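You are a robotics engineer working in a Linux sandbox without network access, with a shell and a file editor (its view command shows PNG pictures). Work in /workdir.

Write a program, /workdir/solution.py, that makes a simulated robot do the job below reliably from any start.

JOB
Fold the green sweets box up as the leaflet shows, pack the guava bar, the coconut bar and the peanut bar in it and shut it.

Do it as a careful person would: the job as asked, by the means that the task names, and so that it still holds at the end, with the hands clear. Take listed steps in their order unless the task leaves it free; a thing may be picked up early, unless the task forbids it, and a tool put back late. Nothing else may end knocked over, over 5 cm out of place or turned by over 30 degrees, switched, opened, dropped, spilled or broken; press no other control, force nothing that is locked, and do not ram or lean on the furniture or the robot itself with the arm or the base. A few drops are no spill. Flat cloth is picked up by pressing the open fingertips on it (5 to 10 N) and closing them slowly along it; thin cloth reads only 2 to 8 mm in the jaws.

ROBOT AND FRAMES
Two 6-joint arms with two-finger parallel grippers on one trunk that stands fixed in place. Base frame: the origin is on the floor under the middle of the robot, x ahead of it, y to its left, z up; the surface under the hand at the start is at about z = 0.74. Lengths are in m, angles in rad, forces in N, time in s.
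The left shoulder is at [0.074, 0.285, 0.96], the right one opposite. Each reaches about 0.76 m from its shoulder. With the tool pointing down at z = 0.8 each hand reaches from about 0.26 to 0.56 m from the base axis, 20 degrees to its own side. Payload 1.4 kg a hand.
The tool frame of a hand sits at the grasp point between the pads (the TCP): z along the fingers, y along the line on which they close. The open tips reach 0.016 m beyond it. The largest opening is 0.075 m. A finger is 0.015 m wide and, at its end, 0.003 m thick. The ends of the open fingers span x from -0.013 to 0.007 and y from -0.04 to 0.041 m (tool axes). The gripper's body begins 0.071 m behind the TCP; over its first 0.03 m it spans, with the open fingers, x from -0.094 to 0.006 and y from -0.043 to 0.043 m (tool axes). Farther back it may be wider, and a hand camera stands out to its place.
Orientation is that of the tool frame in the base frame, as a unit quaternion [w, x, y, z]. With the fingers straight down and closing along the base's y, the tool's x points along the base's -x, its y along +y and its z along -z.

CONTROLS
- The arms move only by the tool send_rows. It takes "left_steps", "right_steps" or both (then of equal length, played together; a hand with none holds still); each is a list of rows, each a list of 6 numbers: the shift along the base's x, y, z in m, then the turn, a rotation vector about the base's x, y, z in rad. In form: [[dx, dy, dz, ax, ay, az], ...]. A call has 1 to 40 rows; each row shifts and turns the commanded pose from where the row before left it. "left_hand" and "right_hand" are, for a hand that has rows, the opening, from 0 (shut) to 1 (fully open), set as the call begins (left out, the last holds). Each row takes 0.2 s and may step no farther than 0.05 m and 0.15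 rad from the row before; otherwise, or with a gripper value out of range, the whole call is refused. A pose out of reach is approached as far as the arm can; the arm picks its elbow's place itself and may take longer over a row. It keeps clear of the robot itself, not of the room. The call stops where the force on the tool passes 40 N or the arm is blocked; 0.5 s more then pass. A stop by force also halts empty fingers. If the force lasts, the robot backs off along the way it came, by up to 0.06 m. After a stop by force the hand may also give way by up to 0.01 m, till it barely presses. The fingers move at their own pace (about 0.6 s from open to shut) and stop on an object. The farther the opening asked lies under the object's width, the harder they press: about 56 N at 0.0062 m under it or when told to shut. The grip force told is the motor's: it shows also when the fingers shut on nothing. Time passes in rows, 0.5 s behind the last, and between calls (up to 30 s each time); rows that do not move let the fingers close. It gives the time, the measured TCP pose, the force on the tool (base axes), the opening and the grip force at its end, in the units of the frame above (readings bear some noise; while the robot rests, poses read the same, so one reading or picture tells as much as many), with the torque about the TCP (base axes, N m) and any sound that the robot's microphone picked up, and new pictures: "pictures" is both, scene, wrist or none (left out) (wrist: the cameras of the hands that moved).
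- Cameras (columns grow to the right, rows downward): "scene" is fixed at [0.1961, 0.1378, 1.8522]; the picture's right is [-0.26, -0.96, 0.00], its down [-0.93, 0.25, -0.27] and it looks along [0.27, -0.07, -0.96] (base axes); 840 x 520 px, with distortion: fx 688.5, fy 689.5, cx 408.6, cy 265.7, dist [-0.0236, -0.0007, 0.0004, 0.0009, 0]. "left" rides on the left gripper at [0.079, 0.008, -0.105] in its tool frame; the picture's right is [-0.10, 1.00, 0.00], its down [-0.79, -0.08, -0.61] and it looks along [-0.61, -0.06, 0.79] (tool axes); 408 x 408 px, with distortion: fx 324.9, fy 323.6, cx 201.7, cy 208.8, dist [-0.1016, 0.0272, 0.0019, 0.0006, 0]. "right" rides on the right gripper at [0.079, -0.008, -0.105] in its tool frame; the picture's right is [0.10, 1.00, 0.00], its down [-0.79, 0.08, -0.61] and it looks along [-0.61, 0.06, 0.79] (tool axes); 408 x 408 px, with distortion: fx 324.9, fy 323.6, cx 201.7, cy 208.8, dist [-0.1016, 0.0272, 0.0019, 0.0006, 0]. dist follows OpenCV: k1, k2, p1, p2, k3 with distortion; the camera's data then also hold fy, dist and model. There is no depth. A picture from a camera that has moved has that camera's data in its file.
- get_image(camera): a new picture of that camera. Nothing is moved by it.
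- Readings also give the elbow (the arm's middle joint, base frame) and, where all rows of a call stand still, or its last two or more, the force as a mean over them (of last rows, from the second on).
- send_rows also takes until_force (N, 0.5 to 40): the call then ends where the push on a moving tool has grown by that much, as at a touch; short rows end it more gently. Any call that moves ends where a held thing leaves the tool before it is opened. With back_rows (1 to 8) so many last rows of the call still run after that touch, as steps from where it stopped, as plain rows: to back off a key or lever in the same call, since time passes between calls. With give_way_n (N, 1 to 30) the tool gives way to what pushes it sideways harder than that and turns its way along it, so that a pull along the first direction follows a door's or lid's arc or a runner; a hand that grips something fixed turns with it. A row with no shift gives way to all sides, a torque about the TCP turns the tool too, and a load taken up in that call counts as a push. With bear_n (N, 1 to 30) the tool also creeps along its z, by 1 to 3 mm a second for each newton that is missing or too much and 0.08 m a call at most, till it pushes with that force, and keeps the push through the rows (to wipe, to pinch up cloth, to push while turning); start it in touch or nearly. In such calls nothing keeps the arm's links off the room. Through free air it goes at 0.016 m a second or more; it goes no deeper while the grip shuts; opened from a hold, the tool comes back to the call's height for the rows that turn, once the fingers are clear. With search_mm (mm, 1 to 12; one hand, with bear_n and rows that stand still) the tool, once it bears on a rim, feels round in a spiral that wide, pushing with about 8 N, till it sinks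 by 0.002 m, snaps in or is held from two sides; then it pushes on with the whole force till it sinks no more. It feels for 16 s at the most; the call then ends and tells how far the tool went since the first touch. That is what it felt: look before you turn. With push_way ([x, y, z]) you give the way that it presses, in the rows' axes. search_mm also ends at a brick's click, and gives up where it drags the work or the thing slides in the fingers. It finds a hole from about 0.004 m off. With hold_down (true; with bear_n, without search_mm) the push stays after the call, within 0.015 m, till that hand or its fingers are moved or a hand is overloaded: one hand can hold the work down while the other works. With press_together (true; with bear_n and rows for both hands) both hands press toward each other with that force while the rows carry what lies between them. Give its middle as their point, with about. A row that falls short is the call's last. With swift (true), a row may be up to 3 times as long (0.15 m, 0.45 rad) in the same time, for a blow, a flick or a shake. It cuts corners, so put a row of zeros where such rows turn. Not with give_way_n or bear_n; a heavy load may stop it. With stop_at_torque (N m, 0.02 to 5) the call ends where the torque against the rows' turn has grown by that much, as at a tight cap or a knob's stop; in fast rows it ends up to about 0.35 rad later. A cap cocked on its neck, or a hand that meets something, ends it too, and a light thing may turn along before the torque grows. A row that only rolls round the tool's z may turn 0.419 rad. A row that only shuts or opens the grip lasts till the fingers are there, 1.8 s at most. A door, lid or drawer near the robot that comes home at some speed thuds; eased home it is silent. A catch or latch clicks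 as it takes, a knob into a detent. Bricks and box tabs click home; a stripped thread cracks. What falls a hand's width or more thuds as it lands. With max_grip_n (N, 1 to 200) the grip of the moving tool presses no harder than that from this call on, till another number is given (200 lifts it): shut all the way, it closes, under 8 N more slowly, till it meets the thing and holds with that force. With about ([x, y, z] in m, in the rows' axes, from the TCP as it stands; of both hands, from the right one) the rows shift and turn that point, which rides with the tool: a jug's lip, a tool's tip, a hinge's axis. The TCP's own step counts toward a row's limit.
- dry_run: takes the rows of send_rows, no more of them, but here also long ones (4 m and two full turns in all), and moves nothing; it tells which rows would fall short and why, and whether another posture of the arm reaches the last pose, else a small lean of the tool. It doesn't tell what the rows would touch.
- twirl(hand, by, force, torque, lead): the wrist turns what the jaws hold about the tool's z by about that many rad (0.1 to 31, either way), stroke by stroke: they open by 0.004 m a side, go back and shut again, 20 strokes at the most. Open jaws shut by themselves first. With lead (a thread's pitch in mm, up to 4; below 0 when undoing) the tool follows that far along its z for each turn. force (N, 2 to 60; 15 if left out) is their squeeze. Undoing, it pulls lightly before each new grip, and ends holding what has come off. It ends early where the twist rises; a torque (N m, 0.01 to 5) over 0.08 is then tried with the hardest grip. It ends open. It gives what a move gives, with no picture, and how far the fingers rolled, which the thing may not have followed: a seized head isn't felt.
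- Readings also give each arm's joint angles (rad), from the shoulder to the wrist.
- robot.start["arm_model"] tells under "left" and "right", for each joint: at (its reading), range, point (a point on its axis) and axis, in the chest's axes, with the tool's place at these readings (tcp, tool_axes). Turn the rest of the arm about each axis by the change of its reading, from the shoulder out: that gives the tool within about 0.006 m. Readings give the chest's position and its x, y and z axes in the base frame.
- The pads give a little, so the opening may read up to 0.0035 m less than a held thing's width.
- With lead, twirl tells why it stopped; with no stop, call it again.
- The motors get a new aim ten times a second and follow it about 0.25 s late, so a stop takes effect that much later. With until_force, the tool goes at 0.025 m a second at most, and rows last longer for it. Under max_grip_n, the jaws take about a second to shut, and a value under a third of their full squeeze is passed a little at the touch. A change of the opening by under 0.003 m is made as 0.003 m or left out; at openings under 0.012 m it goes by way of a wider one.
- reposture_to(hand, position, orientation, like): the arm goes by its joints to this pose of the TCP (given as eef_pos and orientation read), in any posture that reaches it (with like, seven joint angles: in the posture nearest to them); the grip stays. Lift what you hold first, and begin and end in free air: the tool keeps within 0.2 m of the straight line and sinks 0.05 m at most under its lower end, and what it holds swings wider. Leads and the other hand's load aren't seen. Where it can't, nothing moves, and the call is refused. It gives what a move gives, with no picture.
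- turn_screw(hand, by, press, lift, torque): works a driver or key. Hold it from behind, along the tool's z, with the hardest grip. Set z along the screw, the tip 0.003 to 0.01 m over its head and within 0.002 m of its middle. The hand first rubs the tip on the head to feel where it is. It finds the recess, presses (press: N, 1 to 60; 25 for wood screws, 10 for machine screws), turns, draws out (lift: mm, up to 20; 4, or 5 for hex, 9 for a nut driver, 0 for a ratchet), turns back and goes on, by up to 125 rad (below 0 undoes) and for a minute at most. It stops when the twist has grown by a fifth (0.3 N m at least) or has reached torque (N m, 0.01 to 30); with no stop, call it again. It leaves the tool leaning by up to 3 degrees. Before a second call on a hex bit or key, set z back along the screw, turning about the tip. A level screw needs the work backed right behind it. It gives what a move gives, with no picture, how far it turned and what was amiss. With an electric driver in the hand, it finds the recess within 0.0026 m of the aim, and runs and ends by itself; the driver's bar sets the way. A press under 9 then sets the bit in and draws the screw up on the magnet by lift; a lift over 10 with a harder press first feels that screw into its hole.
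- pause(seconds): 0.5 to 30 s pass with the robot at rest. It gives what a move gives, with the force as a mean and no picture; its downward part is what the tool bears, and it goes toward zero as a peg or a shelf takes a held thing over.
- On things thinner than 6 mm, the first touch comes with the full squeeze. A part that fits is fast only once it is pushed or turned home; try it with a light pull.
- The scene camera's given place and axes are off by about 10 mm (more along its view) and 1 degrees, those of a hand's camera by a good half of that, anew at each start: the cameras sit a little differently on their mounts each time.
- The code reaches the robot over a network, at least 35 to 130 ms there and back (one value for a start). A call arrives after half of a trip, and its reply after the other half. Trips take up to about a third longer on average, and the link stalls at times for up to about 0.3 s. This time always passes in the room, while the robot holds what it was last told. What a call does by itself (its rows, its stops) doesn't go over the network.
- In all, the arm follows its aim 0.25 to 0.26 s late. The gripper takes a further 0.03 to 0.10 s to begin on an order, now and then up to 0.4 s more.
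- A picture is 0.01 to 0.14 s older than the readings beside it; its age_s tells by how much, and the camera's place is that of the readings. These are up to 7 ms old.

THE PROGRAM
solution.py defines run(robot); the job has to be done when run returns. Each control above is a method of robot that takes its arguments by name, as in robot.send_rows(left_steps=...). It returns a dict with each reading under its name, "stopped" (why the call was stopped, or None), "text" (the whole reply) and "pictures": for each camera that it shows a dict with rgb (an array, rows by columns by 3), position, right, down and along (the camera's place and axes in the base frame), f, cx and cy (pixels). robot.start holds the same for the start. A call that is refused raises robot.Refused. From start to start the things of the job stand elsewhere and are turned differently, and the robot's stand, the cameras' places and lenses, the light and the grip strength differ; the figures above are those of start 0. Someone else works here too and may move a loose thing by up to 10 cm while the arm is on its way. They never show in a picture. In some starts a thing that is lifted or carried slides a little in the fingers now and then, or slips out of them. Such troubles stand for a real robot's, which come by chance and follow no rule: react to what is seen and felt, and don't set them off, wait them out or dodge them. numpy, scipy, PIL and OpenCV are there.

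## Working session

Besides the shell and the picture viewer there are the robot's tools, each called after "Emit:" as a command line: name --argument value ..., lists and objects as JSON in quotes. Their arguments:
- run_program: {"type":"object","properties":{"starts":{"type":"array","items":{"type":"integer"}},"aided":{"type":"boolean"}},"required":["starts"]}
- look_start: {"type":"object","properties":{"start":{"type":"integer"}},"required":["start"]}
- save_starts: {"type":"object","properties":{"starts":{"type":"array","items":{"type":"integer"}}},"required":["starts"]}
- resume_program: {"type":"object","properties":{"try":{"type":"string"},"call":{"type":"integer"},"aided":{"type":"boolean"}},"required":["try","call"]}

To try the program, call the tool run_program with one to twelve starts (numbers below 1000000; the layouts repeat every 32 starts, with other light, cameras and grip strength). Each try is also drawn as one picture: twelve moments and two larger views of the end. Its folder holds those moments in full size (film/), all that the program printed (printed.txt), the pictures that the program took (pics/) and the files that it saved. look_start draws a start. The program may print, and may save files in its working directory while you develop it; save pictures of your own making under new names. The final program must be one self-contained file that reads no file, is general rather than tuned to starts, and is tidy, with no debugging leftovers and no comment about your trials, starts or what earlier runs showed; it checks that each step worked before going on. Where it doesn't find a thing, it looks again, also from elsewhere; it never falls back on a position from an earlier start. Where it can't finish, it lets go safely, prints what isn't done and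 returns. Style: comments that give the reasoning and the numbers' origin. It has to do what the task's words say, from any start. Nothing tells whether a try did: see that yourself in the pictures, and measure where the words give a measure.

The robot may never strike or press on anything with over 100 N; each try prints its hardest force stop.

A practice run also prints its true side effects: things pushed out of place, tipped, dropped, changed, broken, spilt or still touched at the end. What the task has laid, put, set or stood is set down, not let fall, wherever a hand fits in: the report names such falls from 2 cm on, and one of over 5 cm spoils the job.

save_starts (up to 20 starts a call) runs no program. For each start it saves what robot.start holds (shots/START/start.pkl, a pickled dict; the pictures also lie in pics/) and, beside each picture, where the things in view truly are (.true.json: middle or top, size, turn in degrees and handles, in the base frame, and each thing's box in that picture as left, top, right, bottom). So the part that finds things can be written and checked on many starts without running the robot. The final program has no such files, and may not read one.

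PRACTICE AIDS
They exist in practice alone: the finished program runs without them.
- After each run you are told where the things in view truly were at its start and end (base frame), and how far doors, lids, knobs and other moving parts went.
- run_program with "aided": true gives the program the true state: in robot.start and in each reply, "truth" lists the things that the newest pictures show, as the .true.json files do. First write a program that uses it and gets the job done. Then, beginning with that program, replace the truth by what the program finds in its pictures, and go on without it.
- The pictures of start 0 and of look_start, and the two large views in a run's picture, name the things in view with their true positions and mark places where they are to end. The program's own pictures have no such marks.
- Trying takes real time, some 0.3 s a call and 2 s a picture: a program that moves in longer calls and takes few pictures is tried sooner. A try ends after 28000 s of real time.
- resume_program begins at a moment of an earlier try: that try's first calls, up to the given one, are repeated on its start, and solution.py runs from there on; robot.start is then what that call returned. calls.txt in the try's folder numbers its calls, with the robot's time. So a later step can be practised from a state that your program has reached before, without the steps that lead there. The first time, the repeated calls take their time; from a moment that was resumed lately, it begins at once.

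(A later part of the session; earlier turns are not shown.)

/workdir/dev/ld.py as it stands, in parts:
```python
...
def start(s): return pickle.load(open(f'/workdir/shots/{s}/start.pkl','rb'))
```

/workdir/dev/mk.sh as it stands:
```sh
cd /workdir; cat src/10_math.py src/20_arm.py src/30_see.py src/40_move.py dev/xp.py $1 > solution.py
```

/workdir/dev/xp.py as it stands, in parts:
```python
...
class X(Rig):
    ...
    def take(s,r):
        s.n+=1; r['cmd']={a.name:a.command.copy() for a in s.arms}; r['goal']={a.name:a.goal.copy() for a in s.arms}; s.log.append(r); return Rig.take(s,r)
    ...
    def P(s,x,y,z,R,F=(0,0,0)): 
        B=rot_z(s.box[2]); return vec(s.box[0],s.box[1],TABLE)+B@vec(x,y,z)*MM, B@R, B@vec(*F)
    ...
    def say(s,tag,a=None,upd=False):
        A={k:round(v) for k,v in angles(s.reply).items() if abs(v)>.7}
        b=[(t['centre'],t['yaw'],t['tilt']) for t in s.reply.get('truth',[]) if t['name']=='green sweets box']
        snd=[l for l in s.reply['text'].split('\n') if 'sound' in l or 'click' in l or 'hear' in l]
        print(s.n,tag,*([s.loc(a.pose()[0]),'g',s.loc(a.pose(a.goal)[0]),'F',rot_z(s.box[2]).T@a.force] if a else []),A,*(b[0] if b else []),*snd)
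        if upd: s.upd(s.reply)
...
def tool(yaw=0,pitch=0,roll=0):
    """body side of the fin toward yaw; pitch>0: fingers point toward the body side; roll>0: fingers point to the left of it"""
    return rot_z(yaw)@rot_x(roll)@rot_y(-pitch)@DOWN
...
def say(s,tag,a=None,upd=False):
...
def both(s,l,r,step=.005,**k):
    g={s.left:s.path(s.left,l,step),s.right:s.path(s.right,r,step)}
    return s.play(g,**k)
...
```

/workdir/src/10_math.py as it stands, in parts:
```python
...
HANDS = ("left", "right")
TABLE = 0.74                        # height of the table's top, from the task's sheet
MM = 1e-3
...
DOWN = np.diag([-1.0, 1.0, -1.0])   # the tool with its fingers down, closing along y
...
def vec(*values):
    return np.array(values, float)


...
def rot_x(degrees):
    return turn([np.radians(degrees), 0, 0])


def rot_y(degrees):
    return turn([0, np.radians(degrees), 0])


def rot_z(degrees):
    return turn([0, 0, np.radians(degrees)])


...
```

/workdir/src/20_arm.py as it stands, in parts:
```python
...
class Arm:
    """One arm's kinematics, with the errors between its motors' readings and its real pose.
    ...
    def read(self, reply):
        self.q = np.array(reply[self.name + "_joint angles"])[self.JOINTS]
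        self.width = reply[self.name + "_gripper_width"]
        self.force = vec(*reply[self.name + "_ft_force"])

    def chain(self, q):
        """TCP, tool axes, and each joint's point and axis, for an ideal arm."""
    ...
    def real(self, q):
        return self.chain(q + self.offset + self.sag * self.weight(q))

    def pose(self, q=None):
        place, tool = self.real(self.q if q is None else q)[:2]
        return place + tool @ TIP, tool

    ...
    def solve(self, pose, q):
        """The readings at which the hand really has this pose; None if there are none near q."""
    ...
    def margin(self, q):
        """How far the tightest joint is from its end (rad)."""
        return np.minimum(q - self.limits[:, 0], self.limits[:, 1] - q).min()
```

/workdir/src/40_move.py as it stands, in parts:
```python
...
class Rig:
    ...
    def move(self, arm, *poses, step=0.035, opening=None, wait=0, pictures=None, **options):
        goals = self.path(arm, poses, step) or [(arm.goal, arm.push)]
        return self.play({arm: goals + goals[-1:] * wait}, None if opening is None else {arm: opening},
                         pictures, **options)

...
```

View /workdir/start0/pics/000_scene.png

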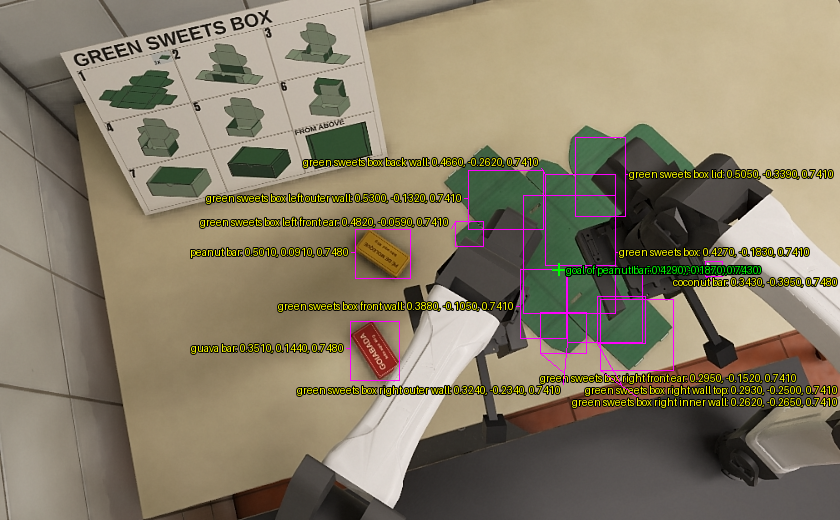

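View /workdir/v/leaf.png

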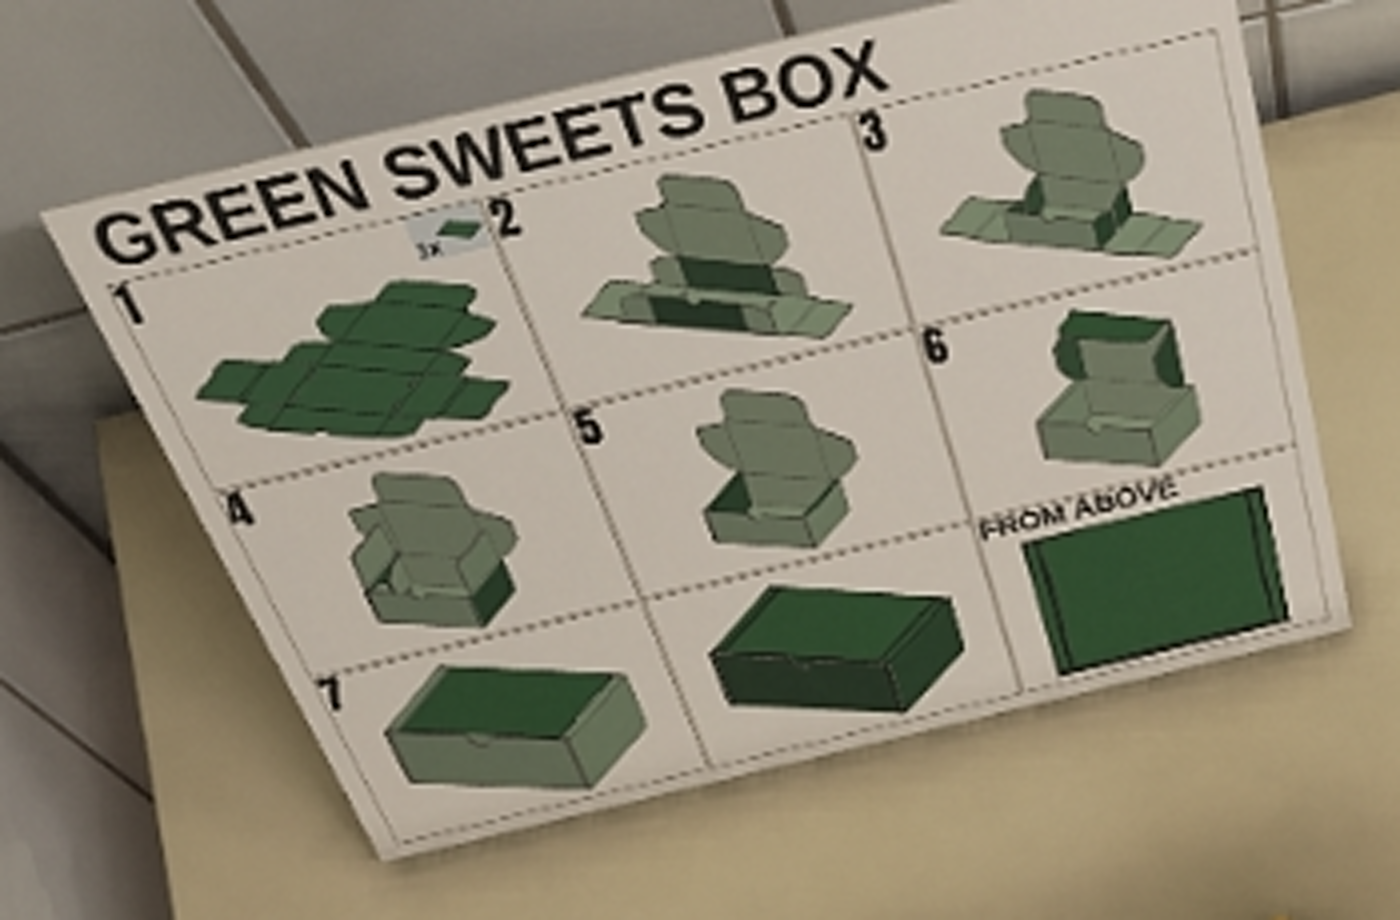

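```bash
cd /workdir && cat dev/e3.py; cat runs/012_start17/printed.txt; ls runs/012_start17 runs/012_start17/film; cat dev/ld.py dev/mont.py; cat shots/17/pics/*scene.true.json | head -c 3000
```

```text
def exp(x):
    L,R=x.left,x.right
    x.move(L,x.P(-150,0,220,tool(60,10)),opening=0); x.move(R,x.P(230,0,100,tool(90,0)),opening=0)
    HL=tool(90,0,-25)
    x.move(L,x.P(-20,0,30,HL)); x.move(L,x.P(-20,0,1,HL),x.P(-20,0,1,HL,(0,0,-14)),step=.006)
    H=tool(90,0,0)
    x.move(R,x.P(224,0,30,H)); x.move(R,x.P(224,0,-2,H,(0,0,-1)),step=.005)
    x.both([x.P(-20,0,1,HL,(3,0,-14))],[x.P(218,0,-1,H),x.P(217,0,-1,H,(-6,0,0))],step=.004); x.say('pre',R)
    for p,F in (((217,0,10),(-6,0,0)),((214,0,22),(-6,0,0)),((208,0,40),(-6,0,-1)),((203,0,50),(-6,0,-1)),((196,0,60),(-6,0,-2)),((184,0,74),(-5,0,-2)),((165,0,90),(-4,0,-2))):
        x.move(R,x.P(*p,H,F),step=.003,pictures='wrist'); x.say('p',R)
    x.both([x.P(-20,0,1,HL,(0,0,-14))],[x.P(235,0,90,H)],step=.01,pictures='wrist'); x.say('off',R)
    if not max(angles(x.reply).values())>3: return
    H=tool(90,0,45)
    x.move(R,x.P(235,0,5,H),step=.02)
    for p in ((190,0,5),(160,0,10),(130,0,15),(110,0,25)):
        x.move(R,x.P(*p,H),step=.006,pictures='wrist'); x.say('p',R)
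    x.move(R,x.P(200,0,25,H),step=.01,pictures='wrist'); x.say('off',R)
    H=tool(90,0,20)
    for X in (90,70,50,30):
        x.move(R,x.P(120,0,45,H),x.P(X,0,45,H),step=.008,pictures='wrist'); x.say('push',R)
        x.move(R,x.P(160,0,45,H),step=.01,pictures='wrist'); x.say('back',R)
    x.take(x.robot.pause(seconds=10)); x.move(R,pictures='both'); x.say('later')
7 pre 215,-2,-1 g 217,-0,-1 F 8,-3,4  
8 p 215,-3,7 g 217,-0,10 F 7,-1,-1 RI3 RT3 
9 p 212,-2,22 g 214,-0,22 F 6,-1,-1 RI7 RO3 RT8 
10 p 205,-2,40 g 208,-0,40 F 5,-1,0 RI14 RO4 RT15 
11 p 172,-3,49 g 203,-0,50 F -0,0,-0 RI-2 RT5 
12 p 166,-2,55 g 196,-0,60 F -0,1,-1 RI-2 RT5 
13 p 156,-1,70 g 184,-0,74 F 1,3,-2 RI-2 RT5 
14 p 141,-0,87 g 165,-0,90 F 1,2,-0 RI-2 RT5 
15 off 233,-1,90 g 235,-0,90 F 0,0,-1 RI-2 RT5 
17 p 216,-1,1 g 190,-0,5 F 10,1,1 RI-2 RT4 
18 p 207,4,1 g 160,-0,10 F 14,-0,2 RI-3 RT4 BOX -6 2 -0 y1 t0
19 p 194,11,2 g 130,-0,15 F 18,0,2 RI-3 RT4 BOX -19 4 -0 y2 t0
stopped: stopped in row 3 (left hand): the force on the tool passed its limit at 40 N (the readings are from after the stop); the commanded pose is now the measured one []
20 p 190,15,0 g 190,15,0 F -1,-2,-0 RT5 BOX -29 5 -0 y3 t0
21 off 200,-2,27 g 200,0,25 F -1,-3,0 RT6 BOX -29 5 -0 y3 t0
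22 push 88,-5,46 g 90,-0,45 F -1,0,-0 RT6 BOX -29 5 -0 y3 t0
23 back 160,0,50 g 160,-0,45 F 0,0,0 RT6 BOX -29 5 -0 y3 t0
24 push 69,-3,49 g 70,-0,45 F 0,-4,-1 RT6 BOX -29 5 -0 y3 t0
25 back 160,-1,51 g 160,-0,45 F -1,-5,0 RT6 BOX -29 5 -0 y3 t0
26 push 49,-2,49 g 50,-0,45 F 0,-4,1 RT6 BOX -28 4 -0 y3 t0
27 back 161,-2,49 g 160,-0,45 F -2,-5,1 RT6 BOX -28 4 -0 y3 t0
28 push 30,-3,47 g 30,-0,45 F 1,-3,0 RT6 BOX -28 4 -0 y3 t0
29 back 161,-1,49 g 160,-0,45 F -1,-1,-1 RT6 BOX -28 5 -0 y3 t0
31 later RT6 BOX -28 5 -0 y3 t0
runs/012_start17:
calls.txt
film
film.png
log.pkl
pics
printed.txt
solution.py

runs/012_start17/film:
00_0s.png
01_6s.png
02_12s.png
03_23s.png
04_30s.png
05_37s.png
06_45s.png
07_50s.png
08_56s.png
09_77s.png
10_78s.png
11_78s.png
import pickle,time,sys,re,glob
exec(''.join(open(f'/workdir/src/{n}.py').read() for n in ('10_math','20_arm','30_see')))
np.set_printoptions(suppress=True,precision=2,linewidth=200)
def start(s): return pickle.load(open(f'/workdir/shots/{s}/start.pkl','rb'))
import sys,cv2,numpy as np,os
def mont(files,out,cols=4,w=408):
    ims=[]
    for f in files:
        im=cv2.imread(f); s=w/im.shape[1]; im=cv2.resize(im,None,fx=s,fy=s,interpolation=cv2.INTER_AREA if s<1 else cv2.INTER_CUBIC)
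        cv2.putText(im,os.path.basename(f)[:-4],(4,14),0,.45,(0,0,255),1); ims.append(im)
    rows=[]
    for i in range(0,len(ims),cols):
        r=ims[i:i+cols]; h=max(a.shape[0] for a in r)
        r=[cv2.copyMakeBorder(a,0,h-a.shape[0],0,w-a.shape[1],0) for a in r]+[np.zeros((h,w,3),np.uint8)]*(cols-len(r))
        rows.append(np.hstack(r))
    cv2.imwrite(out,np.vstack(rows))
if __name__=='__main__': mont(sys.argv[3:],'/workdir/v/m.png',int(sys.argv[1]),int(sys.argv[2]))
{"time_s": 0.0, "things": [{"name": "green sweets box", "centre": [0.395, -0.019, 0.741], "size": [0.166, 0.113, 0.003], "yaw": -77.0, "tilt": 0, "foot_top_z": [0.74, 0.743], "box": [469, 214, 597, 321]}, {"name": "guava bar", "centre": [0.415, 0.344, 0.748], "size": [0.085, 0.042, 0.017], "yaw": -132.0, "tilt": 0, "foot_top_z": [0.74, 0.757], "box": [273, 276, 333, 326]}, {"name": "green sweets box inside", "top": [0.399, -0.018, 0.743], "size": [0.122, 0.086], "yaw": -77.0}, {"name": "coconut bar", "centre": [0.385, -0.31, 0.748], "size": [0.085, 0.042, 0.017], "yaw": 76.0, "tilt": 0, "foot_top_z": [0.74, 0.757]}, {"name": "peanut bar", "centre": [0.527, 0.275, 0.748], "size": [0.085, 0.042, 0.017], "yaw": -89.0, "tilt": 0, "foot_top_z": [0.74, 0.757], "box": [305, 206, 363, 244]}, {"name": "green sweets box front wall", "centre": [0.31, -0.039, 0.741], "moves": "turns", "axis": [-0.23, 0.97, 0.0], "pivot": [0.34, -0.032, 0.741], "now": 0.0, "shut_open": [90.0, 0.0], "box": [504, 277, 615, 357]}, {"name": "green sweets box right front ear", "centre": [0.335, -0.141, 0.741], "handles": [[0.343, -0.159, 0.741]], "moves": "turns", "axis": [-0.97, -0.23, 0.0], "pivot": [0.327, -0.117, 0.741], "now": -0.0, "shut_open": [90.0, 0.0], "box": [596, 267, 639, 310]}, {"name": "green sweets box left front ear",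 "centre": [0.287, 0.063, 0.741], "handles": [[0.287, 0.083, 0.741]], "moves": "turns", "axis": [0.97, 0.23, 0.0], "pivot": [0.291, 0.039, 0.741], "now": -0.0, "shut_open": [90.0, 0.0], "box": [475, 322, 522, 362]}, {"name": "green sweets box right outer wall", "centre": [0.421, -0.131, 0.741], "moves": "turns", "axis": [-0.97, -0.23, 0.0], "pivot": [0.414, -0.1, 0.741], "now": -0.0, "shut_open": [90.0, 0.0], "box": [563, 197, 633, 276]}, {"name": "green sweets box right wall top", "centre": [0.429, -0.165, 0.741], "moves": "turns", "axis": [-0.97, -0.23, 0.0], "pivot": [0.428, -0.162, 0.741], "now": 0.0, "shut_open": [90.0, 0.0], "box": [598, 198, 611, 216]}, {"name": "green sweets box left outer wall", "centre": [0.369, 0.093, 0.741], "moves": "turns", "axis": [0.97, 0.23, 0.0], "pivot": [0.376, 0.062, 0.741], "now": -0.0, "shut_open": [90.0, 0.0], "box": [432, 256, 502, 338]}, {"name": "green sweets box right inner wall", "centre": [0.437, -0.199, 0.741], "handles": [[0.442, -0.221, 0.741]], "moves": "turns", "axis": [-0.97, -0.23, 0.0], "pivot": [0.43, -0.168, 0.741], "now": 0.0, "shut_open": [90.0, 0.0], "box": [602, 199, 623, 215]}, {"name": "green sweets box left wall top", "centre": [0.361, 0.127, 0.741], "moves": "turns", "axis": [0.97, 0.23, 0.0], "pivot": [0.362, 0.123, 0.741], "now": 0.0, "shut_open": [90.0, 0.0], "box": [430, 275, 464, 338]}, {"name": "green sweets box back wall", "centre": [0.481, 0.001, 0.741], "moves": "turns", "axis": [0.23, -0.97, 0.0], "pivot": [0.45, -0.006, 0.741], "now": -0.0, "shut_open": [90.0, 0.0], "box": [454, 181, 561, 256]}, {"name": "green sweets box right back ear", "centre": [0.503, -0.102, 0.741], "ha
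```

```bash
cd /workdir && cat > dev/e5.py <<'EOF'
def exp(x):
    L,R=x.left,x.right
    x.move(L,x.P(-150,0,220,tool(120,10)),opening=0); x.move(R,x.P(100,-130,120,tool(30,0)),opening=0)
    HL=tool(150,-25,0)
    X0=25
    x.move(L,x.P(X0,25,30,HL)); x.move(L,x.P(X0,25,1,HL),x.P(X0,25,1,HL,(0,0,-18)),step=.006); x.say('hold',L)
    H=tool(0,0,8)
    x.move(R,x.P(X0,-130,30,H)); x.move(R,x.P(X0,-130,-2,H,(0,0,-1)),step=.005); x.say('down',R)
    N=8
    x.both([x.P(X0,25,1,HL,(0,-4,-18))],[x.P(X0,-123,-1,H),x.P(X0,-122.4,-1,H,(0,N,0))],step=.004); x.say('pre',R)
    def at(t,N=N):
        c,s=np.cos(np.radians(t)),np.sin(np.radians(t))
        return x.P(X0,-56.6-62.8*c-3,62.8*s,H,(0,N*c,-N*s))
    for t in (10,20,30,40,50,60):
        x.move(R,at(t-5),at(t),step=.003,pictures='wrist'); x.say(f't{t}',R)
    x.move(R,at(60,0),step=.003,pictures='wrist'); x.say('unl',R)
    x.both([x.P(X0,25,1,HL,(0,0,-14))],[x.P(X0,-150,80,H)],step=.01,pictures='wrist'); x.say('off',R)
    x.take(x.robot.pause(seconds=5)); x.move(R,pictures='both'); x.say('later')
EOF
sh dev/mk.sh dev/e5.py
```

```text
(no output)
```

Emit:
run_program --starts '[17]' --aided true

```text
start 17: the program crashed; ended at 11 s after 4 calls; force stops 0; side effects: db box is still touched; picture: runs/013_start17/film.png
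truly, at the start (base frame, m): green sweets box middle [0.395, -0.019, 0.741], turned -77.0 degrees; guava bar middle [0.415, 0.344, 0.748], turned -132.0 degrees; green sweets box inside top [0.399, -0.018, 0.743], turned -77.0 degrees; coconut bar middle [0.385, -0.31, 0.748], turned 76.0 degrees; peanut bar middle [0.527, 0.275, 0.748], turned -89.0 degrees; green sweets box front wall middle [0.31, -0.039, 0.741], turned to 0.0 degrees (shut 90.0, open 0.0); green sweets box right front ear middle [0.335, -0.141, 0.741], turned to -0.0 degrees (shut 90.0, open 0.0); green sweets box left front ear middle [0.287, 0.063, 0.741], turned to -0.0 degrees (shut 90.0, open 0.0); green sweets box right outer wall middle [0.421, -0.131, 0.741], turned to -0.0 degrees (shut 90.0, open 0.0); green sweets box right wall top middle [0.429, -0.165, 0.741], turned to 0.0 degrees (shut 90.0, open 0.0); green sweets box left outer wall middle [0.369, 0.093, 0.741], turned to -0.0 degrees (shut 90.0, open 0.0); green sweets box right inner wall middle [0.437, -0.199, 0.741], turned to 0.0 degrees (shut 90.0, open 0.0); green sweets box left wall top middle [0.361, 0.127, 0.741], turned to 0.0 degrees (shut 90.0, open 0.0); green sweets box back wall middle [0.481, 0.001, 0.741], turned to -0.0 degrees (shut 90.0, open 0.0); green sweets box right back ear middle [0.503, -0.102, 0.741], turned to 0.0 degrees (shut 90.0, open 0.0); green sweets box left inner wall middle [0.354, 0.16, 0.741], turned to 0.0 degrees (shut 90.0, open 0.0)
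truly, at the end (base frame, m): green sweets box middle [0.395, -0.019, 0.741], turned -77.0 degrees; guava bar middle [0.415, 0.344, 0.748], turned -132.0 degrees; green sweets box inside top [0.399, -0.019, 0.743], turned -77.0 degrees; coconut bar middle [0.385, -0.31, 0.748], turned 76.0 degrees; peanut bar middle [0.527, 0.275, 0.748], turned -89.0 degrees; green sweets box back wall middle [0.481, 0.0, 0.741], turned to 0.0 degrees (shut 90.0, open 0.0); green sweets box right outer wall middle [0.421, -0.131, 0.741], turned to 0.0 degrees (shut 90.0, open 0.0); green sweets box right back ear middle [0.503, -0.102, 0.741], turned to 0.0 degrees (shut 90.0, open 0.0); green sweets box front wall middle [0.31, -0.039, 0.741], turned to 0.0 degrees (shut 90.0, open 0.0); green sweets box right wall top middle [0.429, -0.165, 0.742], turned to -0.0 degrees (shut 90.0, open 0.0); green sweets box left outer wall middle [0.369, 0.093, 0.741], turned to 0.0 degrees (shut 90.0, open 0.0); green sweets box right front ear middle [0.335, -0.141, 0.741], turned to 0.0 degrees (shut 90.0, open 0.0); green sweets box lid middle [0.565, 0.02, 0.742], turned to 0.0 degrees (shut 90.0, open 0.0); green sweets box left front ear middle [0.287, 0.063, 0.742], turned to 0.0 degrees (shut 90.0, open 0.0); green sweets box right inner wall middle [0.437, -0.199, 0.742], turned to -0.0 degrees (shut 90.0, open 0.0); green sweets box right lid wing middle [0.587, -0.073, 0.742], turned to 0.0 degrees (shut 90.0, open 0.0)
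truly, parts that move: green sweets box front wall turns from 90 (shut) to 0 (open) degrees: 0 at the start, 0 to 0 on the way, 0 at the end; green sweets box right front ear turns from 90 (shut) to 0 (open) degrees: -0 at the start, -0 to -0 on the way, 0 at the end; green sweets box left front ear turns from 90 (shut) to 0 (open) degrees: -0 at the start, -0 to -0 on the way, 0 at the end; green sweets box right outer wall turns from 90 (shut) to 0 (open) degrees: -0 at the start, -0 to -0 on the way, 0 at the end; green sweets box right wall top turns from 90 (shut) to 0 (open) degrees: 0 at the start, 0 to 0 on the way, -0 at the end; green sweets box left outer wall turns from 90 (shut) to 0 (open) degrees: -0 at the start, -0 to -0 on the way, 0 at the end; green sweets box right inner wall turns from 90 (shut) to 0 (open) degrees: 0 at the start, 0 to 0 on the way, -0 at the end; green sweets box left wall top turns from 90 (shut) to 0 (open) degrees: 0 at the start, 0 to 0 on the way, 0 at the end
4 hold 24,24,1 g 25,25,1 F -2,-1,22  
Traceback (most recent call last):
  File "solution.py", line 451, in run
    try: exp(x)
         ~~~^^^
  File "solution.py", line 475, in exp
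    x.move(R,x.P(X0,-130,30,H)); x.move(R,x.P(X0,-130,-2,H,(0,0,-1)),step=.005); x.say('down',R)
    ~~~~~~^^^^^^^^^^^^^^^^^^^^^
  File "solution.py", line 406, in move
    goals = self.path(arm, poses, step) or [(arm.goal, arm.push)]
            ~~~~~~~~~^^^^^^^^^^^^^^^^^^
  File "solution.py", line 361, in path
    raise Trouble(f"the {arm.name} hand cannot reach {pose[0].round(3)} {q}")
<run_path>.Trouble: the right hand cannot reach [ 0.3 -0.1  0.8] [0.7 0.3 2.4 0.4 1.6 2.1]
```

```bash
cd /workdir && cat dev/e4.py && python -c "
import pickle,collections,re
d=pickle.load(open('runs/010_start17/dry.pkl','rb'))
print(len(d))
for i in (0,1,2,5): print(d[i][1][:700]); print('--')
c=collections.Counter(re.sub(r'[-0-9.]+','#',t)[:160] for _,t in d)
for k,v in c.most_common(8): print(v,k)
s=pickle.load(open('shots/17/start.pkl','rb'))
import numpy as np
np.set_printoptions(suppress=True,precision=3)
for k,v in s['arm_model']['right'].items(): print(k,np.array(v))
"
```

```text
def exp(x):
    L,R=x.left,x.right; rng=np.random.default_rng(0)
    x.move(L,(vec(.36,.25,.95),tool(-30,15)),opening=0); x.move(R,(vec(.36,-.25,.95),tool(30,15)),opening=0)
    # arm-arm limits
    D=[]; t0=time.time()
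    while len(D)<260:
        c=vec(rng.uniform(.3,.46),rng.uniform(-.06,.06),rng.uniform(.76,.84)); P={}
        for a in x.arms:
            Rr=rot_z(-a.side*rng.uniform(-10,110))@rot_y(-rng.uniform(-5,50))@rot_z(rng.uniform(-110,110))@DOWN
            P[a]=(c+rng.normal(size=3)*[.04,.02,.025]-a.side*vec(0,.02,0),Rr)
        try:
            G={}
            for a in x.arms:
                far=(P[a][0]+a.side*vec(0,.16,0),P[a][1]); q=x.path(a,[far],.05)[-1]; G[a]=[q]
                for k in range(1,33):
                    q=a.solve(blend(far,P[a],k/32),q)
                    if q is None or a.margin(q)<.05: raise Trouble()
                    G[a].append(q)
        except Trouble: continue
        call={}
        for a in x.arms:
            ps=[a.chain(q)[:2] for q in [a.command]+G[a]]
            call[a.name+'_steps']=[np.r_[n[0]-b[0],turn_of(n[1]@b[1].T)].tolist() for b,n in zip(ps,ps[1:])]
        try: r=x.robot.dry_run(**call)
        except x.robot.Refused as e: print(e); continue
        D.append(({a.name:G[a] for a in x.arms},r['text']))
        if len(D)<3: print(r['text'][:300],time.time()-t0)
    pickle.dump(D,open('dry.pkl','wb'))
    for H in (tool(30,0),tool(60,30),tool(0,0,35)):
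        p=vec(.3,-.25,.74)
        x.move(R,(p+[0,0,.05],H)); x.move(R,(p,H),step=.006)
        K=vec(80,80,80,40,10,10); J=R.jacobian(R.q)[2]; b0=R.bias.copy()
        for i in range(12):
            F=np.r_[rng.normal(size=2)*2.5*(i>0),-rng.uniform(8,18),rng.normal(size=3)*.15*(i>0)]
            R.bias=b0+J.T@F/K; x.play({R:[R.goal]*2}); x.log[-1]['press']=F
        R.bias=b0; x.move(R,(p+[0,0,.05],H))
260
left hand would fall short: row 26 (row 26: the arm would meet the other arm; short by 0.005 m and 0.0 rad; another posture of the arm reaches the last pose)
--
every row is in reach
--
every row is in reach
--
every row is in reach
--
183 every row is in reach
42 left hand would fall short: row # (row #: the arm would meet the other arm; short by # m and # rad; another posture of the arm reaches the last pose)
19 right hand would fall short: row # (row #: the arm would meet the other arm; short by # m and # rad; another posture of the arm reaches the last pose)
6 left hand would fall short: row #, #, #, #, #, #, #, #, #, #, #, #, #, #, #, #, #, #, #, #, #, #, #, #, #, #, #, #, #, #, #, #, # (row #: the arm would meet the
5 right hand would fall short: row #, #, #, #, #, #, #, #, #, #, #, #, #, #, #, #, #, #, #, #, #, #, #, #, #, #, #, #, #, #, #, #, # (row #: the arm would meet th
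1 left hand would fall short: row #, #, #, # (row #: the arm would meet the other arm; short by # m and # rad; another posture of the arm reaches the last pose)
r
1 left hand would fall short: row # (row #: the arm would meet the other arm; short by # m and # rad; another posture of the arm reaches the last pose)
right hand
1 left hand would fall short: row #, #, #, #, #, # (row #: the arm would meet the robot's body; short by # m and # rad; no clear posture reaches the last pose fro
at [0.72  0.204 0.    1.447 1.489 1.562 0.718]
range [[-2.583  3.019]
 [-1.536  2.059]
 [ 0.     0.   ]
 [ 0.035  3.054]
 [-1.536  1.536]
 [ 0.035  3.107]
 [-2.059  2.059]]
point [[ 0.06  -0.3   -0.041]
 [ 0.075 -0.287  0.   ]
 [ 0.075 -0.287  0.   ]
 [ 0.115 -0.252  0.259]
 [ 0.302 -0.087  0.299]
 [ 0.332 -0.061  0.225]
 [ 0.302 -0.087  0.19 ]]
axis [[ 0.     0.     1.   ]
 [-0.659  0.752  0.   ]
 [ 0.     0.     0.   ]
 [-0.659  0.752  0.   ]
 [-0.659  0.752  0.   ]
 [-0.752 -0.659 -0.001]
 [-0.005  0.008 -1.   ]]
slides [False False False False False False False]
tcp [ 0.258 -0.086  0.059]
tool_axes [[-1.    -0.003  0.005]
 [-0.003  1.     0.008]
 [-0.005  0.008 -1.   ]]
```

View /workdir/runs/012_start17/film/03_23s.png

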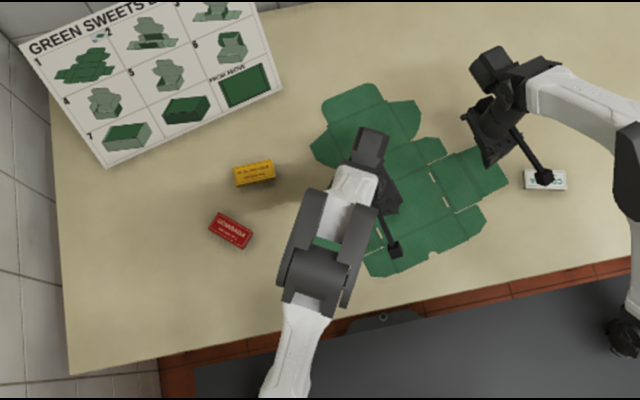

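```bash
cd /workdir && cat > dev/col0.py <<'EOF'
exec(open('/workdir/dev/ld.py').read())
S=start(17); A={h:Arm(h,S) for h in HANDS}
D=pickle.load(open('/workdir/runs/010_start17/dry.pkl','rb'))
def grid(a,b,n): return [np.array(a)+(np.array(b)-np.array(a))*t for t in np.linspace(0,1,n)]
def balls(a,q):
    p,R,P,X=a.chain(q); s=a.side; out=[]
    def add(name,pts,r,tool=True):
        for c in pts: out.append((name,*(p+R@(np.array(c)*MM) if tool else c),r*MM))
    add('tip',grid((2,0,12),(0,0,-10),3),6)
    add('fin',grid((-3,0,-25),(-20,0,-20),2),11); add('fin',grid((-8,0,-45),(-40,0,-45),3),16);add('fin',grid((-12,0,-62),(-60,0,-62),3),20)
    for y in (-28,0,28): add('body',grid((-9,y,-86),(-79,y,-86),4),17)
    add('motor',grid((-44,0,-115),(-44,0,-190),4),30)
    add('cam',[(82,8*s,-110)],18); add('boom',grid((0,0,-110),(65,8*s,-110),6),6)
    add('j5',grid(P[4],P[4]-X[4]*.03*np.sign(-X[4]@(P[4]-P[5])),2),30,False)
    add('j4',grid(P[3]-X[3]*.01,P[3]+X[3]*.01,2),32,False)
    add('fore',grid(P[3],P[2],7)[1:],38,False)
    return [o[0] for o in out],np.array([o[1:] for o in out])
def dist(ql,qr):
    n1,b1=balls(A['left'],ql); n2,b2=balls(A['right'],qr)
    d=np.linalg.norm(b1[:,None,:3]-b2[None,:,:3],axis=2)-b1[:,None,3]-b2[None,:,3]
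    i,j=np.unravel_index(d.argmin(),d.shape); return d[i,j]*1000,tuple(sorted((n1[i],n2[j])))
res=[];free=[]
for G,t in D:
    m=re.search(r'row (\d+): the arm would meet the other',t)
    if m:
        k=int(m[1])-1
        if k>0: res.append((dist(G['left'][k-1],G['right'][k-1]),dist(G['left'][k],G['right'][k])))
    elif 'every row' in t: free.append(dist(G['left'][-1],G['right'][-1]))
import collections
g=collections.defaultdict(list)
for a,b in res: g[b[1]].append(round((a[0]+b[0])/2))
f=collections.defaultdict(list)
for a in free: f[a[1]].append(round(a[0]))
for k in sorted(set(g)|set(f)): print(k,'hit',sorted(g[k]),'free',sorted(f[k])[:5])
EOF
python dev/col0.py
```

```text
('body', 'body') hit [-27, -26, -20, -19, -19, -18, -16, -15, -15, -15, -6, -4, -3, -1, 9] free [-30, -29, -27, -27, -27]
('body', 'cam') hit [13] free [-31, -29, -27, -25, -24]
('body', 'fin') hit [-27, -24, -23, -20, -18, -16, -9, -8, -3, -2, 4, 5] free [-34, -28, -27, -26, -25]
('body', 'j5') hit [-4, 0, 1, 3, 4, 6, 8, 9, 9, 9, 9, 10, 11, 12] free [-26, -21]
('body', 'motor') hit [] free [-42, -42, -36, -33, -26]
('body', 'tip') hit [] free [33]
('boom', 'cam') hit [] free [-15, -4]
('boom', 'fin') hit [] free [-21, -16, -12]
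('boom', 'j5') hit [] free [-16]
('boom', 'motor') hit [] free [-31]
('cam', 'cam') hit [20] free []
('cam', 'fin') hit [-13, -8] free [-28, -26, -14, -1]
('cam', 'j5') hit [-1, 7] free [-37, -25, -23, -17, 7]
('cam', 'motor') hit [-10, -10, -9, -8] free [-39, -29, -24, -23, -17]
('fin', 'fin') hit [-23] free [-34, -28, -27, -14, -13]
('fin', 'motor') hit [] free [-42, -38, -36, -30, -30]
('fin', 'tip') hit [] free [-22, -17, -11, 4, 14]
('fore', 'fore') hit [] free [-59, -56, -56, -52, -52]
('fore', 'j4') hit [] free [-59, -57, -55, -54, -50]
('fore', 'j5') hit [] free [-49, -40, -37, -32, -31]
('fore', 'motor') hit [] free [-14]
('j4', 'j4') hit [] free [-56, -43, -39]
('j4', 'j5') hit [6, 9, 18] free [-36, -29]
('j4', 'motor') hit [] free [-47, -40, -21]
('j5', 'j5') hit [3, 3, 6, 9, 16, 16, 17, 20] free [-47, -47, -43, -41, -38]
('j5', 'motor') hit [0] free [-53, -52, -50, -49, -46]
('motor', 'motor') hit [] free [-57, -55, -47, -47, -47]
```

```bash
cd /workdir && cat >> dev/col0.py <<'EOF'
print(np.sort([round(a[0]) for a in free]))
for i,(G,t) in enumerate(D[:60]):
    m=re.search(r'row (\d+): the arm would meet the other',t)
    print(i,(t[:5]+m[1]) if m else '-',[ (round(dist(G['left'][k],G['right'][k])[0])) for k in range(0,33,4)],dist(G['left'][-1],G['right'][-1])[1], t[t.find('short by'):][:22] if m else '')
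EOF
python dev/col0.py | tail -72
```

```text
('fore', 'j5') hit [] free [-49, -40, -37, -32, -31]
('fore', 'motor') hit [] free [-14]
('j4', 'j4') hit [] free [-56, -43, -39]
('j4', 'j5') hit [6, 9, 18] free [-36, -29]
('j4', 'motor') hit [] free [-47, -40, -21]
('j5', 'j5') hit [3, 3, 6, 9, 16, 16, 17, 20] free [-47, -47, -43, -41, -38]
('j5', 'motor') hit [0] free [-53, -52, -50, -49, -46]
('motor', 'motor') hit [] free [-57, -55, -47, -47, -47]
[-59 -59 -57 -57 -56 -56 -56 -55 -55 -54 -53 -52 -52 -52 -50 -50 -49 -49 -49 -47 -47 -47 -47 -47 -47 -47 -47 -46 -45 -45 -45 -45 -44 -44 -44 -43 -43 -42 -42 -42 -42 -42 -41 -41 -40 -40 -40 -40 -39
 -39 -39 -38 -38 -38 -37 -37 -37 -36 -36 -36 -36 -35 -35 -35 -34 -34 -33 -33 -32 -32 -31 -31 -31 -31 -31 -30 -30 -30 -29 -29 -29 -29 -29 -29 -29 -29 -29 -28 -28 -28 -27 -27 -27 -27 -27 -27 -26 -26
 -26 -26 -26 -25 -25 -25 -25 -24 -24 -24 -23 -23 -23 -23 -23 -23 -23 -23 -22 -22 -22 -21 -21 -21 -21 -21 -20 -18 -18 -18 -17 -17 -17 -17 -16 -16 -16 -16 -16 -16 -16 -15 -15 -15 -14 -14 -14 -14 -14
 -14 -13 -13 -13 -13 -13 -13 -12 -11 -11 -10  -9  -8  -8  -8  -7  -5  -5  -4  -2  -2  -1   0   1   4   7   7   8   9  14  19  20  24  33  34  64]
0 left 26 [206, 169, 134, 101, 71, 33, -4, -17, -28] ('j4', 'j5') short by 0.005 m and 0
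1 - [246, 217, 189, 156, 126, 102, 70, 35, 9] ('body', 'cam') 
2 - [194, 158, 121, 85, 50, 21, 12, -12, -25] ('body', 'cam') 
3 - [245, 207, 169, 132, 96, 64, 37, 11, -8] ('body', 'cam') 
4 - [193, 158, 125, 93, 53, 15, -17, -24, -29] ('body', 'cam') 
5 - [214, 182, 149, 117, 90, 71, 62, 34, 19] ('body', 'cam') 
6 left 9 [77, 40, 6, -30, -58, -39, -35, -63, -54] ('fore', 'fore') short by 0.005 m and 0
7 - [226, 187, 147, 107, 69, 28, -9, -40, -50] ('j5', 'motor') 
8 - [246, 210, 175, 143, 109, 73, 41, 17, -2] ('body', 'body') 
9 - [212, 178, 144, 113, 77, 43, 11, 16, -13] ('body', 'cam') 
10 - [246, 207, 167, 128, 90, 54, 22, -10, -27] ('fin', 'fin') 
11 - [158, 119, 81, 44, 4, -32, -39, -42, -56] ('j4', 'j4') 
12 - [131, 90, 49, 9, -28, -37, -40, -36, -21] ('j4', 'motor') 
13 - [71, 30, -5, -15, -34, -46, -42, -48, -59] ('fore', 'fore') 
14 - [263, 230, 197, 161, 126, 95, 61, 34, 24] ('body', 'cam') 
15 - [193, 156, 119, 82, 48, 16, -4, -22, -23] ('body', 'body') 
16 right24 [178, 139, 99, 60, 23, -6, -18, -32, -5] ('cam', 'motor') short by 0.005 m and 0
17 - [249, 210, 171, 131, 93, 55, 22, -8, -27] ('body', 'fin') 
18 - [247, 207, 168, 128, 89, 51, 15, -6, -14] ('body', 'fin') 
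19 - [80, 39, 0, -24, -34, -48, -43, -27, -23] ('cam', 'j5') 
20 - [215, 177, 138, 100, 62, 23, -13, -27, -52] ('j5', 'motor') 
21 - [251, 211, 172, 134, 95, 58, 21, -11, -28] ('body', 'fin') 
22 - [192, 152, 114, 78, 44, 8, -24, -33, -42] ('body', 'motor') 
23 - [223, 185, 147, 111, 77, 47, 13, -10, -18] ('body', 'fin') 
24 - [235, 196, 156, 117, 77, 39, 4, -11, -29] ('cam', 'motor') 
25 - [203, 162, 122, 84, 51, 26, 3, -32, -37] ('cam', 'j5') 
26 - [233, 194, 156, 118, 82, 49, 15, -19, -36] ('fin', 'motor') 
27 - [244, 207, 171, 139, 106, 69, 31, -5, -26] ('cam', 'fin') 
28 left 23 [221, 177, 135, 93, 53, 17, -4, -19, -51] ('j5', 'motor') short by 0.003 m and 0
29 - [278, 239, 199, 159, 120, 80, 42, 5, -13] ('body', 'fin') 
30 left 16 [121, 82, 44, 11, -13, -27, -44, -36, -36] ('j4', 'motor') short by 0.003 m and 0
31 - [280, 242, 204, 166, 130, 96, 67, 33, 0] ('body', 'cam') 
32 right30 [253, 213, 174, 134, 94, 55, 16, -18, -28] ('body', 'motor') short by 0.005 m and 0
33 - [160, 120, 81, 43, 7, -13, -22, -19, -17] ('body', 'body') 
34 left 19 [148, 109, 72, 37, 12, -12, -24, -11, 5] ('body', 'body') short by 0.004 m and 0
35 - [225, 185, 146, 106, 67, 28, -7, -27, -38] ('fin', 'motor') 
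36 left 17 [157, 124, 84, 44, 4, -29, -42, -31, -27] ('fore', 'j4') short by 0.005 m and 0
37 - [256, 218, 180, 144, 109, 77, 44, 9, -19] ('cam', 'fin') 
38 - [225, 186, 146, 107, 68, 30, -4, -18, -40] ('j5', 'motor') 
39 left 29 [233, 194, 155, 116, 79, 44, 7, -32, -26] ('fin', 'motor') short by 0.005 m and 0
40 - [189, 151, 115, 80, 50, 25, 0, -14, -18] ('fore', 'j5') 
41 left 32 [159, 118, 79, 42, 14, -3, -20, -9, -12] ('cam', 'j5') short by 0.005 m and 0
42 - [229, 189, 143, 98, 54, 12, -21, -29, -45] ('j5', 'motor') 
43 - [229, 189, 150, 112, 74, 40, 13, -6, -24] ('body', 'cam') 
44 - [177, 142, 111, 83, 55, 30, 22, 2, 7] ('cam', 'j5') 
45 left 29 [219, 180, 141, 102, 63, 26, -4, -19, -26] ('fin', 'fin') short by 0.005 m and 0
46 left 27 [272, 232, 192, 149, 104, 60, 18, -19, -46] ('j5', 'j5') short by 0.005 m and 0
47 - [104, 72, 48, 30, -9, -29, -41, -43, -29] ('fin', 'motor') 
48 - [243, 205, 166, 129, 90, 52, 17, -11, -16] ('boom', 'fin') 
49 - [240, 200, 161, 122, 83, 46, 16, -12, -22] ('body', 'fin') 
50 - [195, 155, 116, 77, 39, 4, -16, -22, -12] ('boom', 'fin') 
51 - [222, 183, 145, 107, 70, 32, 0, -15, -29] ('j5', 'j5') 
52 - [213, 177, 142, 110, 81, 53, 24, 10, 8] ('body', 'cam') 
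53 left 19 [188, 145, 104, 64, 28, -4, -20, -36, -56] ('motor', 'motor') short by 0.003 m and 0
54 - [195, 160, 125, 91, 61, 42, 25, -13, -31] ('body', 'cam') 
55 left 19 [176, 136, 97, 57, 21, -4, -31, -36, -39] ('fore', 'j5') short by 0.005 m and 0
56 - [191, 152, 113, 75, 40, 7, -18, -23, -13] ('body', 'cam') 
57 - [245, 204, 160, 118, 80, 49, 21, -10, -18] ('body', 'motor') 
58 - [211, 174, 134, 95, 55, 17, -13, -23, -41] ('j5', 'j5') 
59 - [104, 69, 36, 5, -23, -36, -38, -30, -19] ('cam', 'motor') 
```

```bash
cd /workdir && cat > dev/geo.py <<'EOF'
exec(open('/workdir/dev/ld.py').read())
S=start(17); A={h:Arm(h,S) for h in HANDS}; L,R=A['left'],A['right']
def grid(a,b,n): return [np.array(a)+(np.array(b)-np.array(a))*t for t in np.linspace(0,1,n)]
def balls(a,q):
    p,Rm,P,X=a.real(q); s=a.side; out=[]
    def add(name,pts,r,tool=True):
        for c in pts: out.append((name,*(p+Rm@(np.array(c)*MM) if tool else c),r*MM))
    add('tip',grid((2,0,12),(0,0,-10),3),6)
    add('fin',grid((-3,0,-25),(-20,0,-20),2),10); add('fin',grid((-8,0,-45),(-40,0,-45),3),14);add('fin',grid((-12,0,-62),(-60,0,-62),3),17)
    for y in (-28,0,28): add('body',grid((-9,y,-86),(-79,y,-86),4),16)
    add('motor',grid((-44,0,-115),(-44,0,-190),4),32)
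    add('cam',[(82,8*s,-110)],22); add('boom',grid((0,0,-110),(65,8*s,-110),6),6)
    add('j5',grid(P[4],P[4]-X[4]*.03*np.sign(-X[4]@(P[4]-P[5])),2),38,False)
    add('j4',grid(P[3]-X[3]*.01,P[3]+X[3]*.01,2),38,False)
    add('fore',grid(P[3],P[2],7)[1:],38,False)
    return [o[0] for o in out],np.array([o[1:] for o in out])
def dist(ql,qr):
    n1,b1=balls(L,ql); n2,b2=balls(R,qr)
    d=np.linalg.norm(b1[:,None,:3]-b2[None,:,:3],axis=2)-b1[:,None,3]-b2[None,:,3]
    i,j=np.unravel_index(d.argmin(),d.shape); return round(d[i,j]*1000),(n1[i],n2[j])
def tool(yaw=0,pitch=0,roll=0): return rot_z(yaw)@rot_x(roll)@rot_y(-pitch)@DOWN
BOX=[.395,-.019,-77]
def P(x,y,z,Rm): B=rot_z(BOX[2]); return vec(BOX[0],BOX[1],TABLE)+B@vec(x,y,z)*MM,B@Rm
def ik(a,pose):
    j1=np.arctan2(pose[0][1]-.3*a.side,pose[0][0]-.06)
    best=None
    for roll in (0,1.5,-1.5):
        q=a.solve(pose,vec(j1,.5,1.4,1.0,1.57,roll))
        if q is not None and (best is None or a.margin(q)>a.margin(best)): best=q
    return best
def check(pl,pr):
    ql,qr=ik(L,pl),ik(R,pr)
    if ql is None or qr is None: return ql,qr
    low=[round(float((b[3:,2]-b[3:,3]).min()-TABLE)*1000) for b in (balls(L,ql)[1],balls(R,qr)[1])]
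    return round(L.margin(ql),2),round(R.margin(qr),2),dist(ql,qr),low
EOF
cat > /tmp/a.py <<'EOF'
exec(open('/workdir/dev/geo.py').read())
for HL in ((150,-25,0),(90,0,-35),(90,15,-35),(60,0,-35),(45,20,-30),(120,0,-35)):
  for H in ((20,0,0),(20,0,10),(40,0,15),(90,0,20),(90,-15,15)):
    print(HL,H,check(P(25,25,1,tool(*HL)),P(25,-122,0,tool(*H))),check(P(25,25,1,tool(*HL)),P(25,-80,58,tool(*H)))[1:3])
EOF
python /tmp/a.py
```

```text
(150, -25, 0) (20, 0, 0) (np.float64(0.25), np.float64(0.4), (1, ('cam', 'j5')), [15, 26]) (np.float64(0.45), (14, ('cam', 'body')))
(150, -25, 0) (20, 0, 10) (np.float64(0.25), np.float64(0.39), (33, ('cam', 'j5')), [15, 25]) (np.float64(0.45), (32, ('cam', 'body')))
(150, -25, 0) (40, 0, 15) (np.float64(0.25), np.float64(0.66), (30, ('cam', 'j5')), [15, 25]) (np.float64(0.83), (22, ('cam', 'body')))
(150, -25, 0) (90, 0, 20) (np.float64(0.25), np.float64(0.93), (-16, ('cam', 'j5')), [15, 24]) (np.float64(0.92), (-21, ('cam', 'body')))
(150, -25, 0) (90, -15, 15) (np.float64(0.25), np.float64(0.79), (-44, ('cam', 'j5')), [15, 19]) (np.float64(0.5), (-27, ('cam', 'motor')))
(90, 0, -35) (20, 0, 0) (np.float64(1.11), np.float64(0.4), (48, ('cam', 'body')), [20, 26]) (np.float64(0.45), (53, ('cam', 'fin')))
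(90, 0, -35) (20, 0, 10) (np.float64(1.11), np.float64(0.39), (61, ('cam', 'body')), [20, 25]) (np.float64(0.45), (57, ('cam', 'fin')))
(90, 0, -35) (40, 0, 15) (np.float64(1.11), np.float64(0.66), (66, ('cam', 'body')), [20, 25]) (np.float64(0.83), (61, ('cam', 'fin')))
(90, 0, -35) (90, 0, 20) (np.float64(1.11), np.float64(0.93), (50, ('cam', 'body')), [20, 24]) (np.float64(0.92), (52, ('body', 'body')))
(90, 0, -35) (90, -15, 15) (np.float64(1.11), np.float64(0.79), (18, ('body', 'j5')), [20, 19]) (np.float64(0.5), (19, ('body', 'body')))
(90, 15, -35) (20, 0, 0) (np.float64(1.08), np.float64(0.4), (30, ('cam', 'body')), [24, 26]) (np.float64(0.45), (34, ('j5', 'j5')))
(90, 15, -35) (20, 0, 10) (np.float64(1.08), np.float64(0.39), (40, ('cam', 'body')), [24, 25]) (np.float64(0.45), (37, ('cam', 'tip')))
(90, 15, -35) (40, 0, 15) (np.float64(1.08), np.float64(0.66), (43, ('cam', 'body')), [24, 25]) (np.float64(0.83), (38, ('cam', 'tip')))
(90, 15, -35) (90, 0, 20) (np.float64(1.08), np.float64(0.93), (35, ('body', 'body')), [24, 24]) (np.float64(0.92), (40, ('cam', 'tip')))
(90, 15, -35) (90, -15, 15) (np.float64(1.08), np.float64(0.79), (10, ('body', 'body')), [24, 19]) (np.float64(0.5), (14, ('j5', 'j5')))
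(60, 0, -35) (20, 0, 0) (np.float64(0.78), np.float64(0.4), (77, ('body', 'j5')), [20, 26]) (np.float64(0.45), (56, ('j4', 'j5')))
(60, 0, -35) (20, 0, 10) (np.float64(0.78), np.float64(0.39), (109, ('body', 'j5')), [20, 25]) (np.float64(0.45), (88, ('j4', 'j5')))
(60, 0, -35) (40, 0, 15) (np.float64(0.78), np.float64(0.66), (110, ('body', 'j5')), [20, 25]) (np.float64(0.83), (93, ('j4', 'j5')))
(60, 0, -35) (90, 0, 20) (np.float64(0.78), np.float64(0.93), (67, ('body', 'j5')), [20, 24]) (np.float64(0.92), (56, ('j4', 'j5')))
(60, 0, -35) (90, -15, 15) (np.float64(0.78), np.float64(0.79), (14, ('body', 'j5')), [20, 19]) (np.float64(0.5), (20, ('j4', 'j5')))
(45, 20, -30) (20, 0, 0) (np.float64(1.05), np.float64(0.4), (63, ('body', 'j5')), [25, 26]) (np.float64(0.45), (44, ('j4', 'j5')))
(45, 20, -30) (20, 0, 10) (np.float64(1.05), np.float64(0.39), (93, ('body', 'j5')), [25, 25]) (np.float64(0.45), (70, ('j4', 'j5')))
(45, 20, -30) (40, 0, 15) (np.float64(1.05), np.float64(0.66), (96, ('body', 'j5')), [25, 25]) (np.float64(0.83), (79, ('j4', 'j5')))
(45, 20, -30) (90, 0, 20) (np.float64(1.05), np.float64(0.93), (49, ('body', 'body')), [25, 24]) (np.float64(0.92), (46, ('body', 'body')))
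(45, 20, -30) (90, -15, 15) (np.float64(1.05), np.float64(0.79), (-1, ('body', 'j5')), [25, 19]) (np.float64(0.5), (-1, ('j5', 'j5')))
(120, 0, -35) (20, 0, 0) (np.float64(0.66), np.float64(0.4), (-11, ('cam', 'body')), [20, 26]) (np.float64(0.45), (-1, ('cam', 'fin')))
(120, 0, -35) (20, 0, 10) (np.float64(0.66), np.float64(0.39), (3, ('cam', 'body')), [20, 25]) (np.float64(0.45), (1, ('cam', 'fin')))
(120, 0, -35) (40, 0, 15) (np.float64(0.66), np.float64(0.66), (8, ('cam', 'body')), [20, 25]) (np.float64(0.83), (5, ('cam', 'fin')))
(120, 0, -35) (90, 0, 20) (np.float64(0.66), np.float64(0.93), (-1, ('cam', 'body')), [20, 24]) (np.float64(0.92), (10, ('cam', 'fin')))
(120, 0, -35) (90, -15, 15) (np.float64(0.66), np.float64(0.79), (-13, ('cam', 'body')), [20, 19]) (np.float64(0.5), (10, ('cam', 'fin')))
```

```bash
cd /workdir && sed -i 's/HL=tool(150,-25,0)/HL=tool(70,0,-30)/; s/H=tool(0,0,8)/H=tool(15,0,5)/; s/tool(120,10)/tool(70,10)/' dev/e5.py && sh dev/mk.sh dev/e5.py
```

```text
(no output)
```

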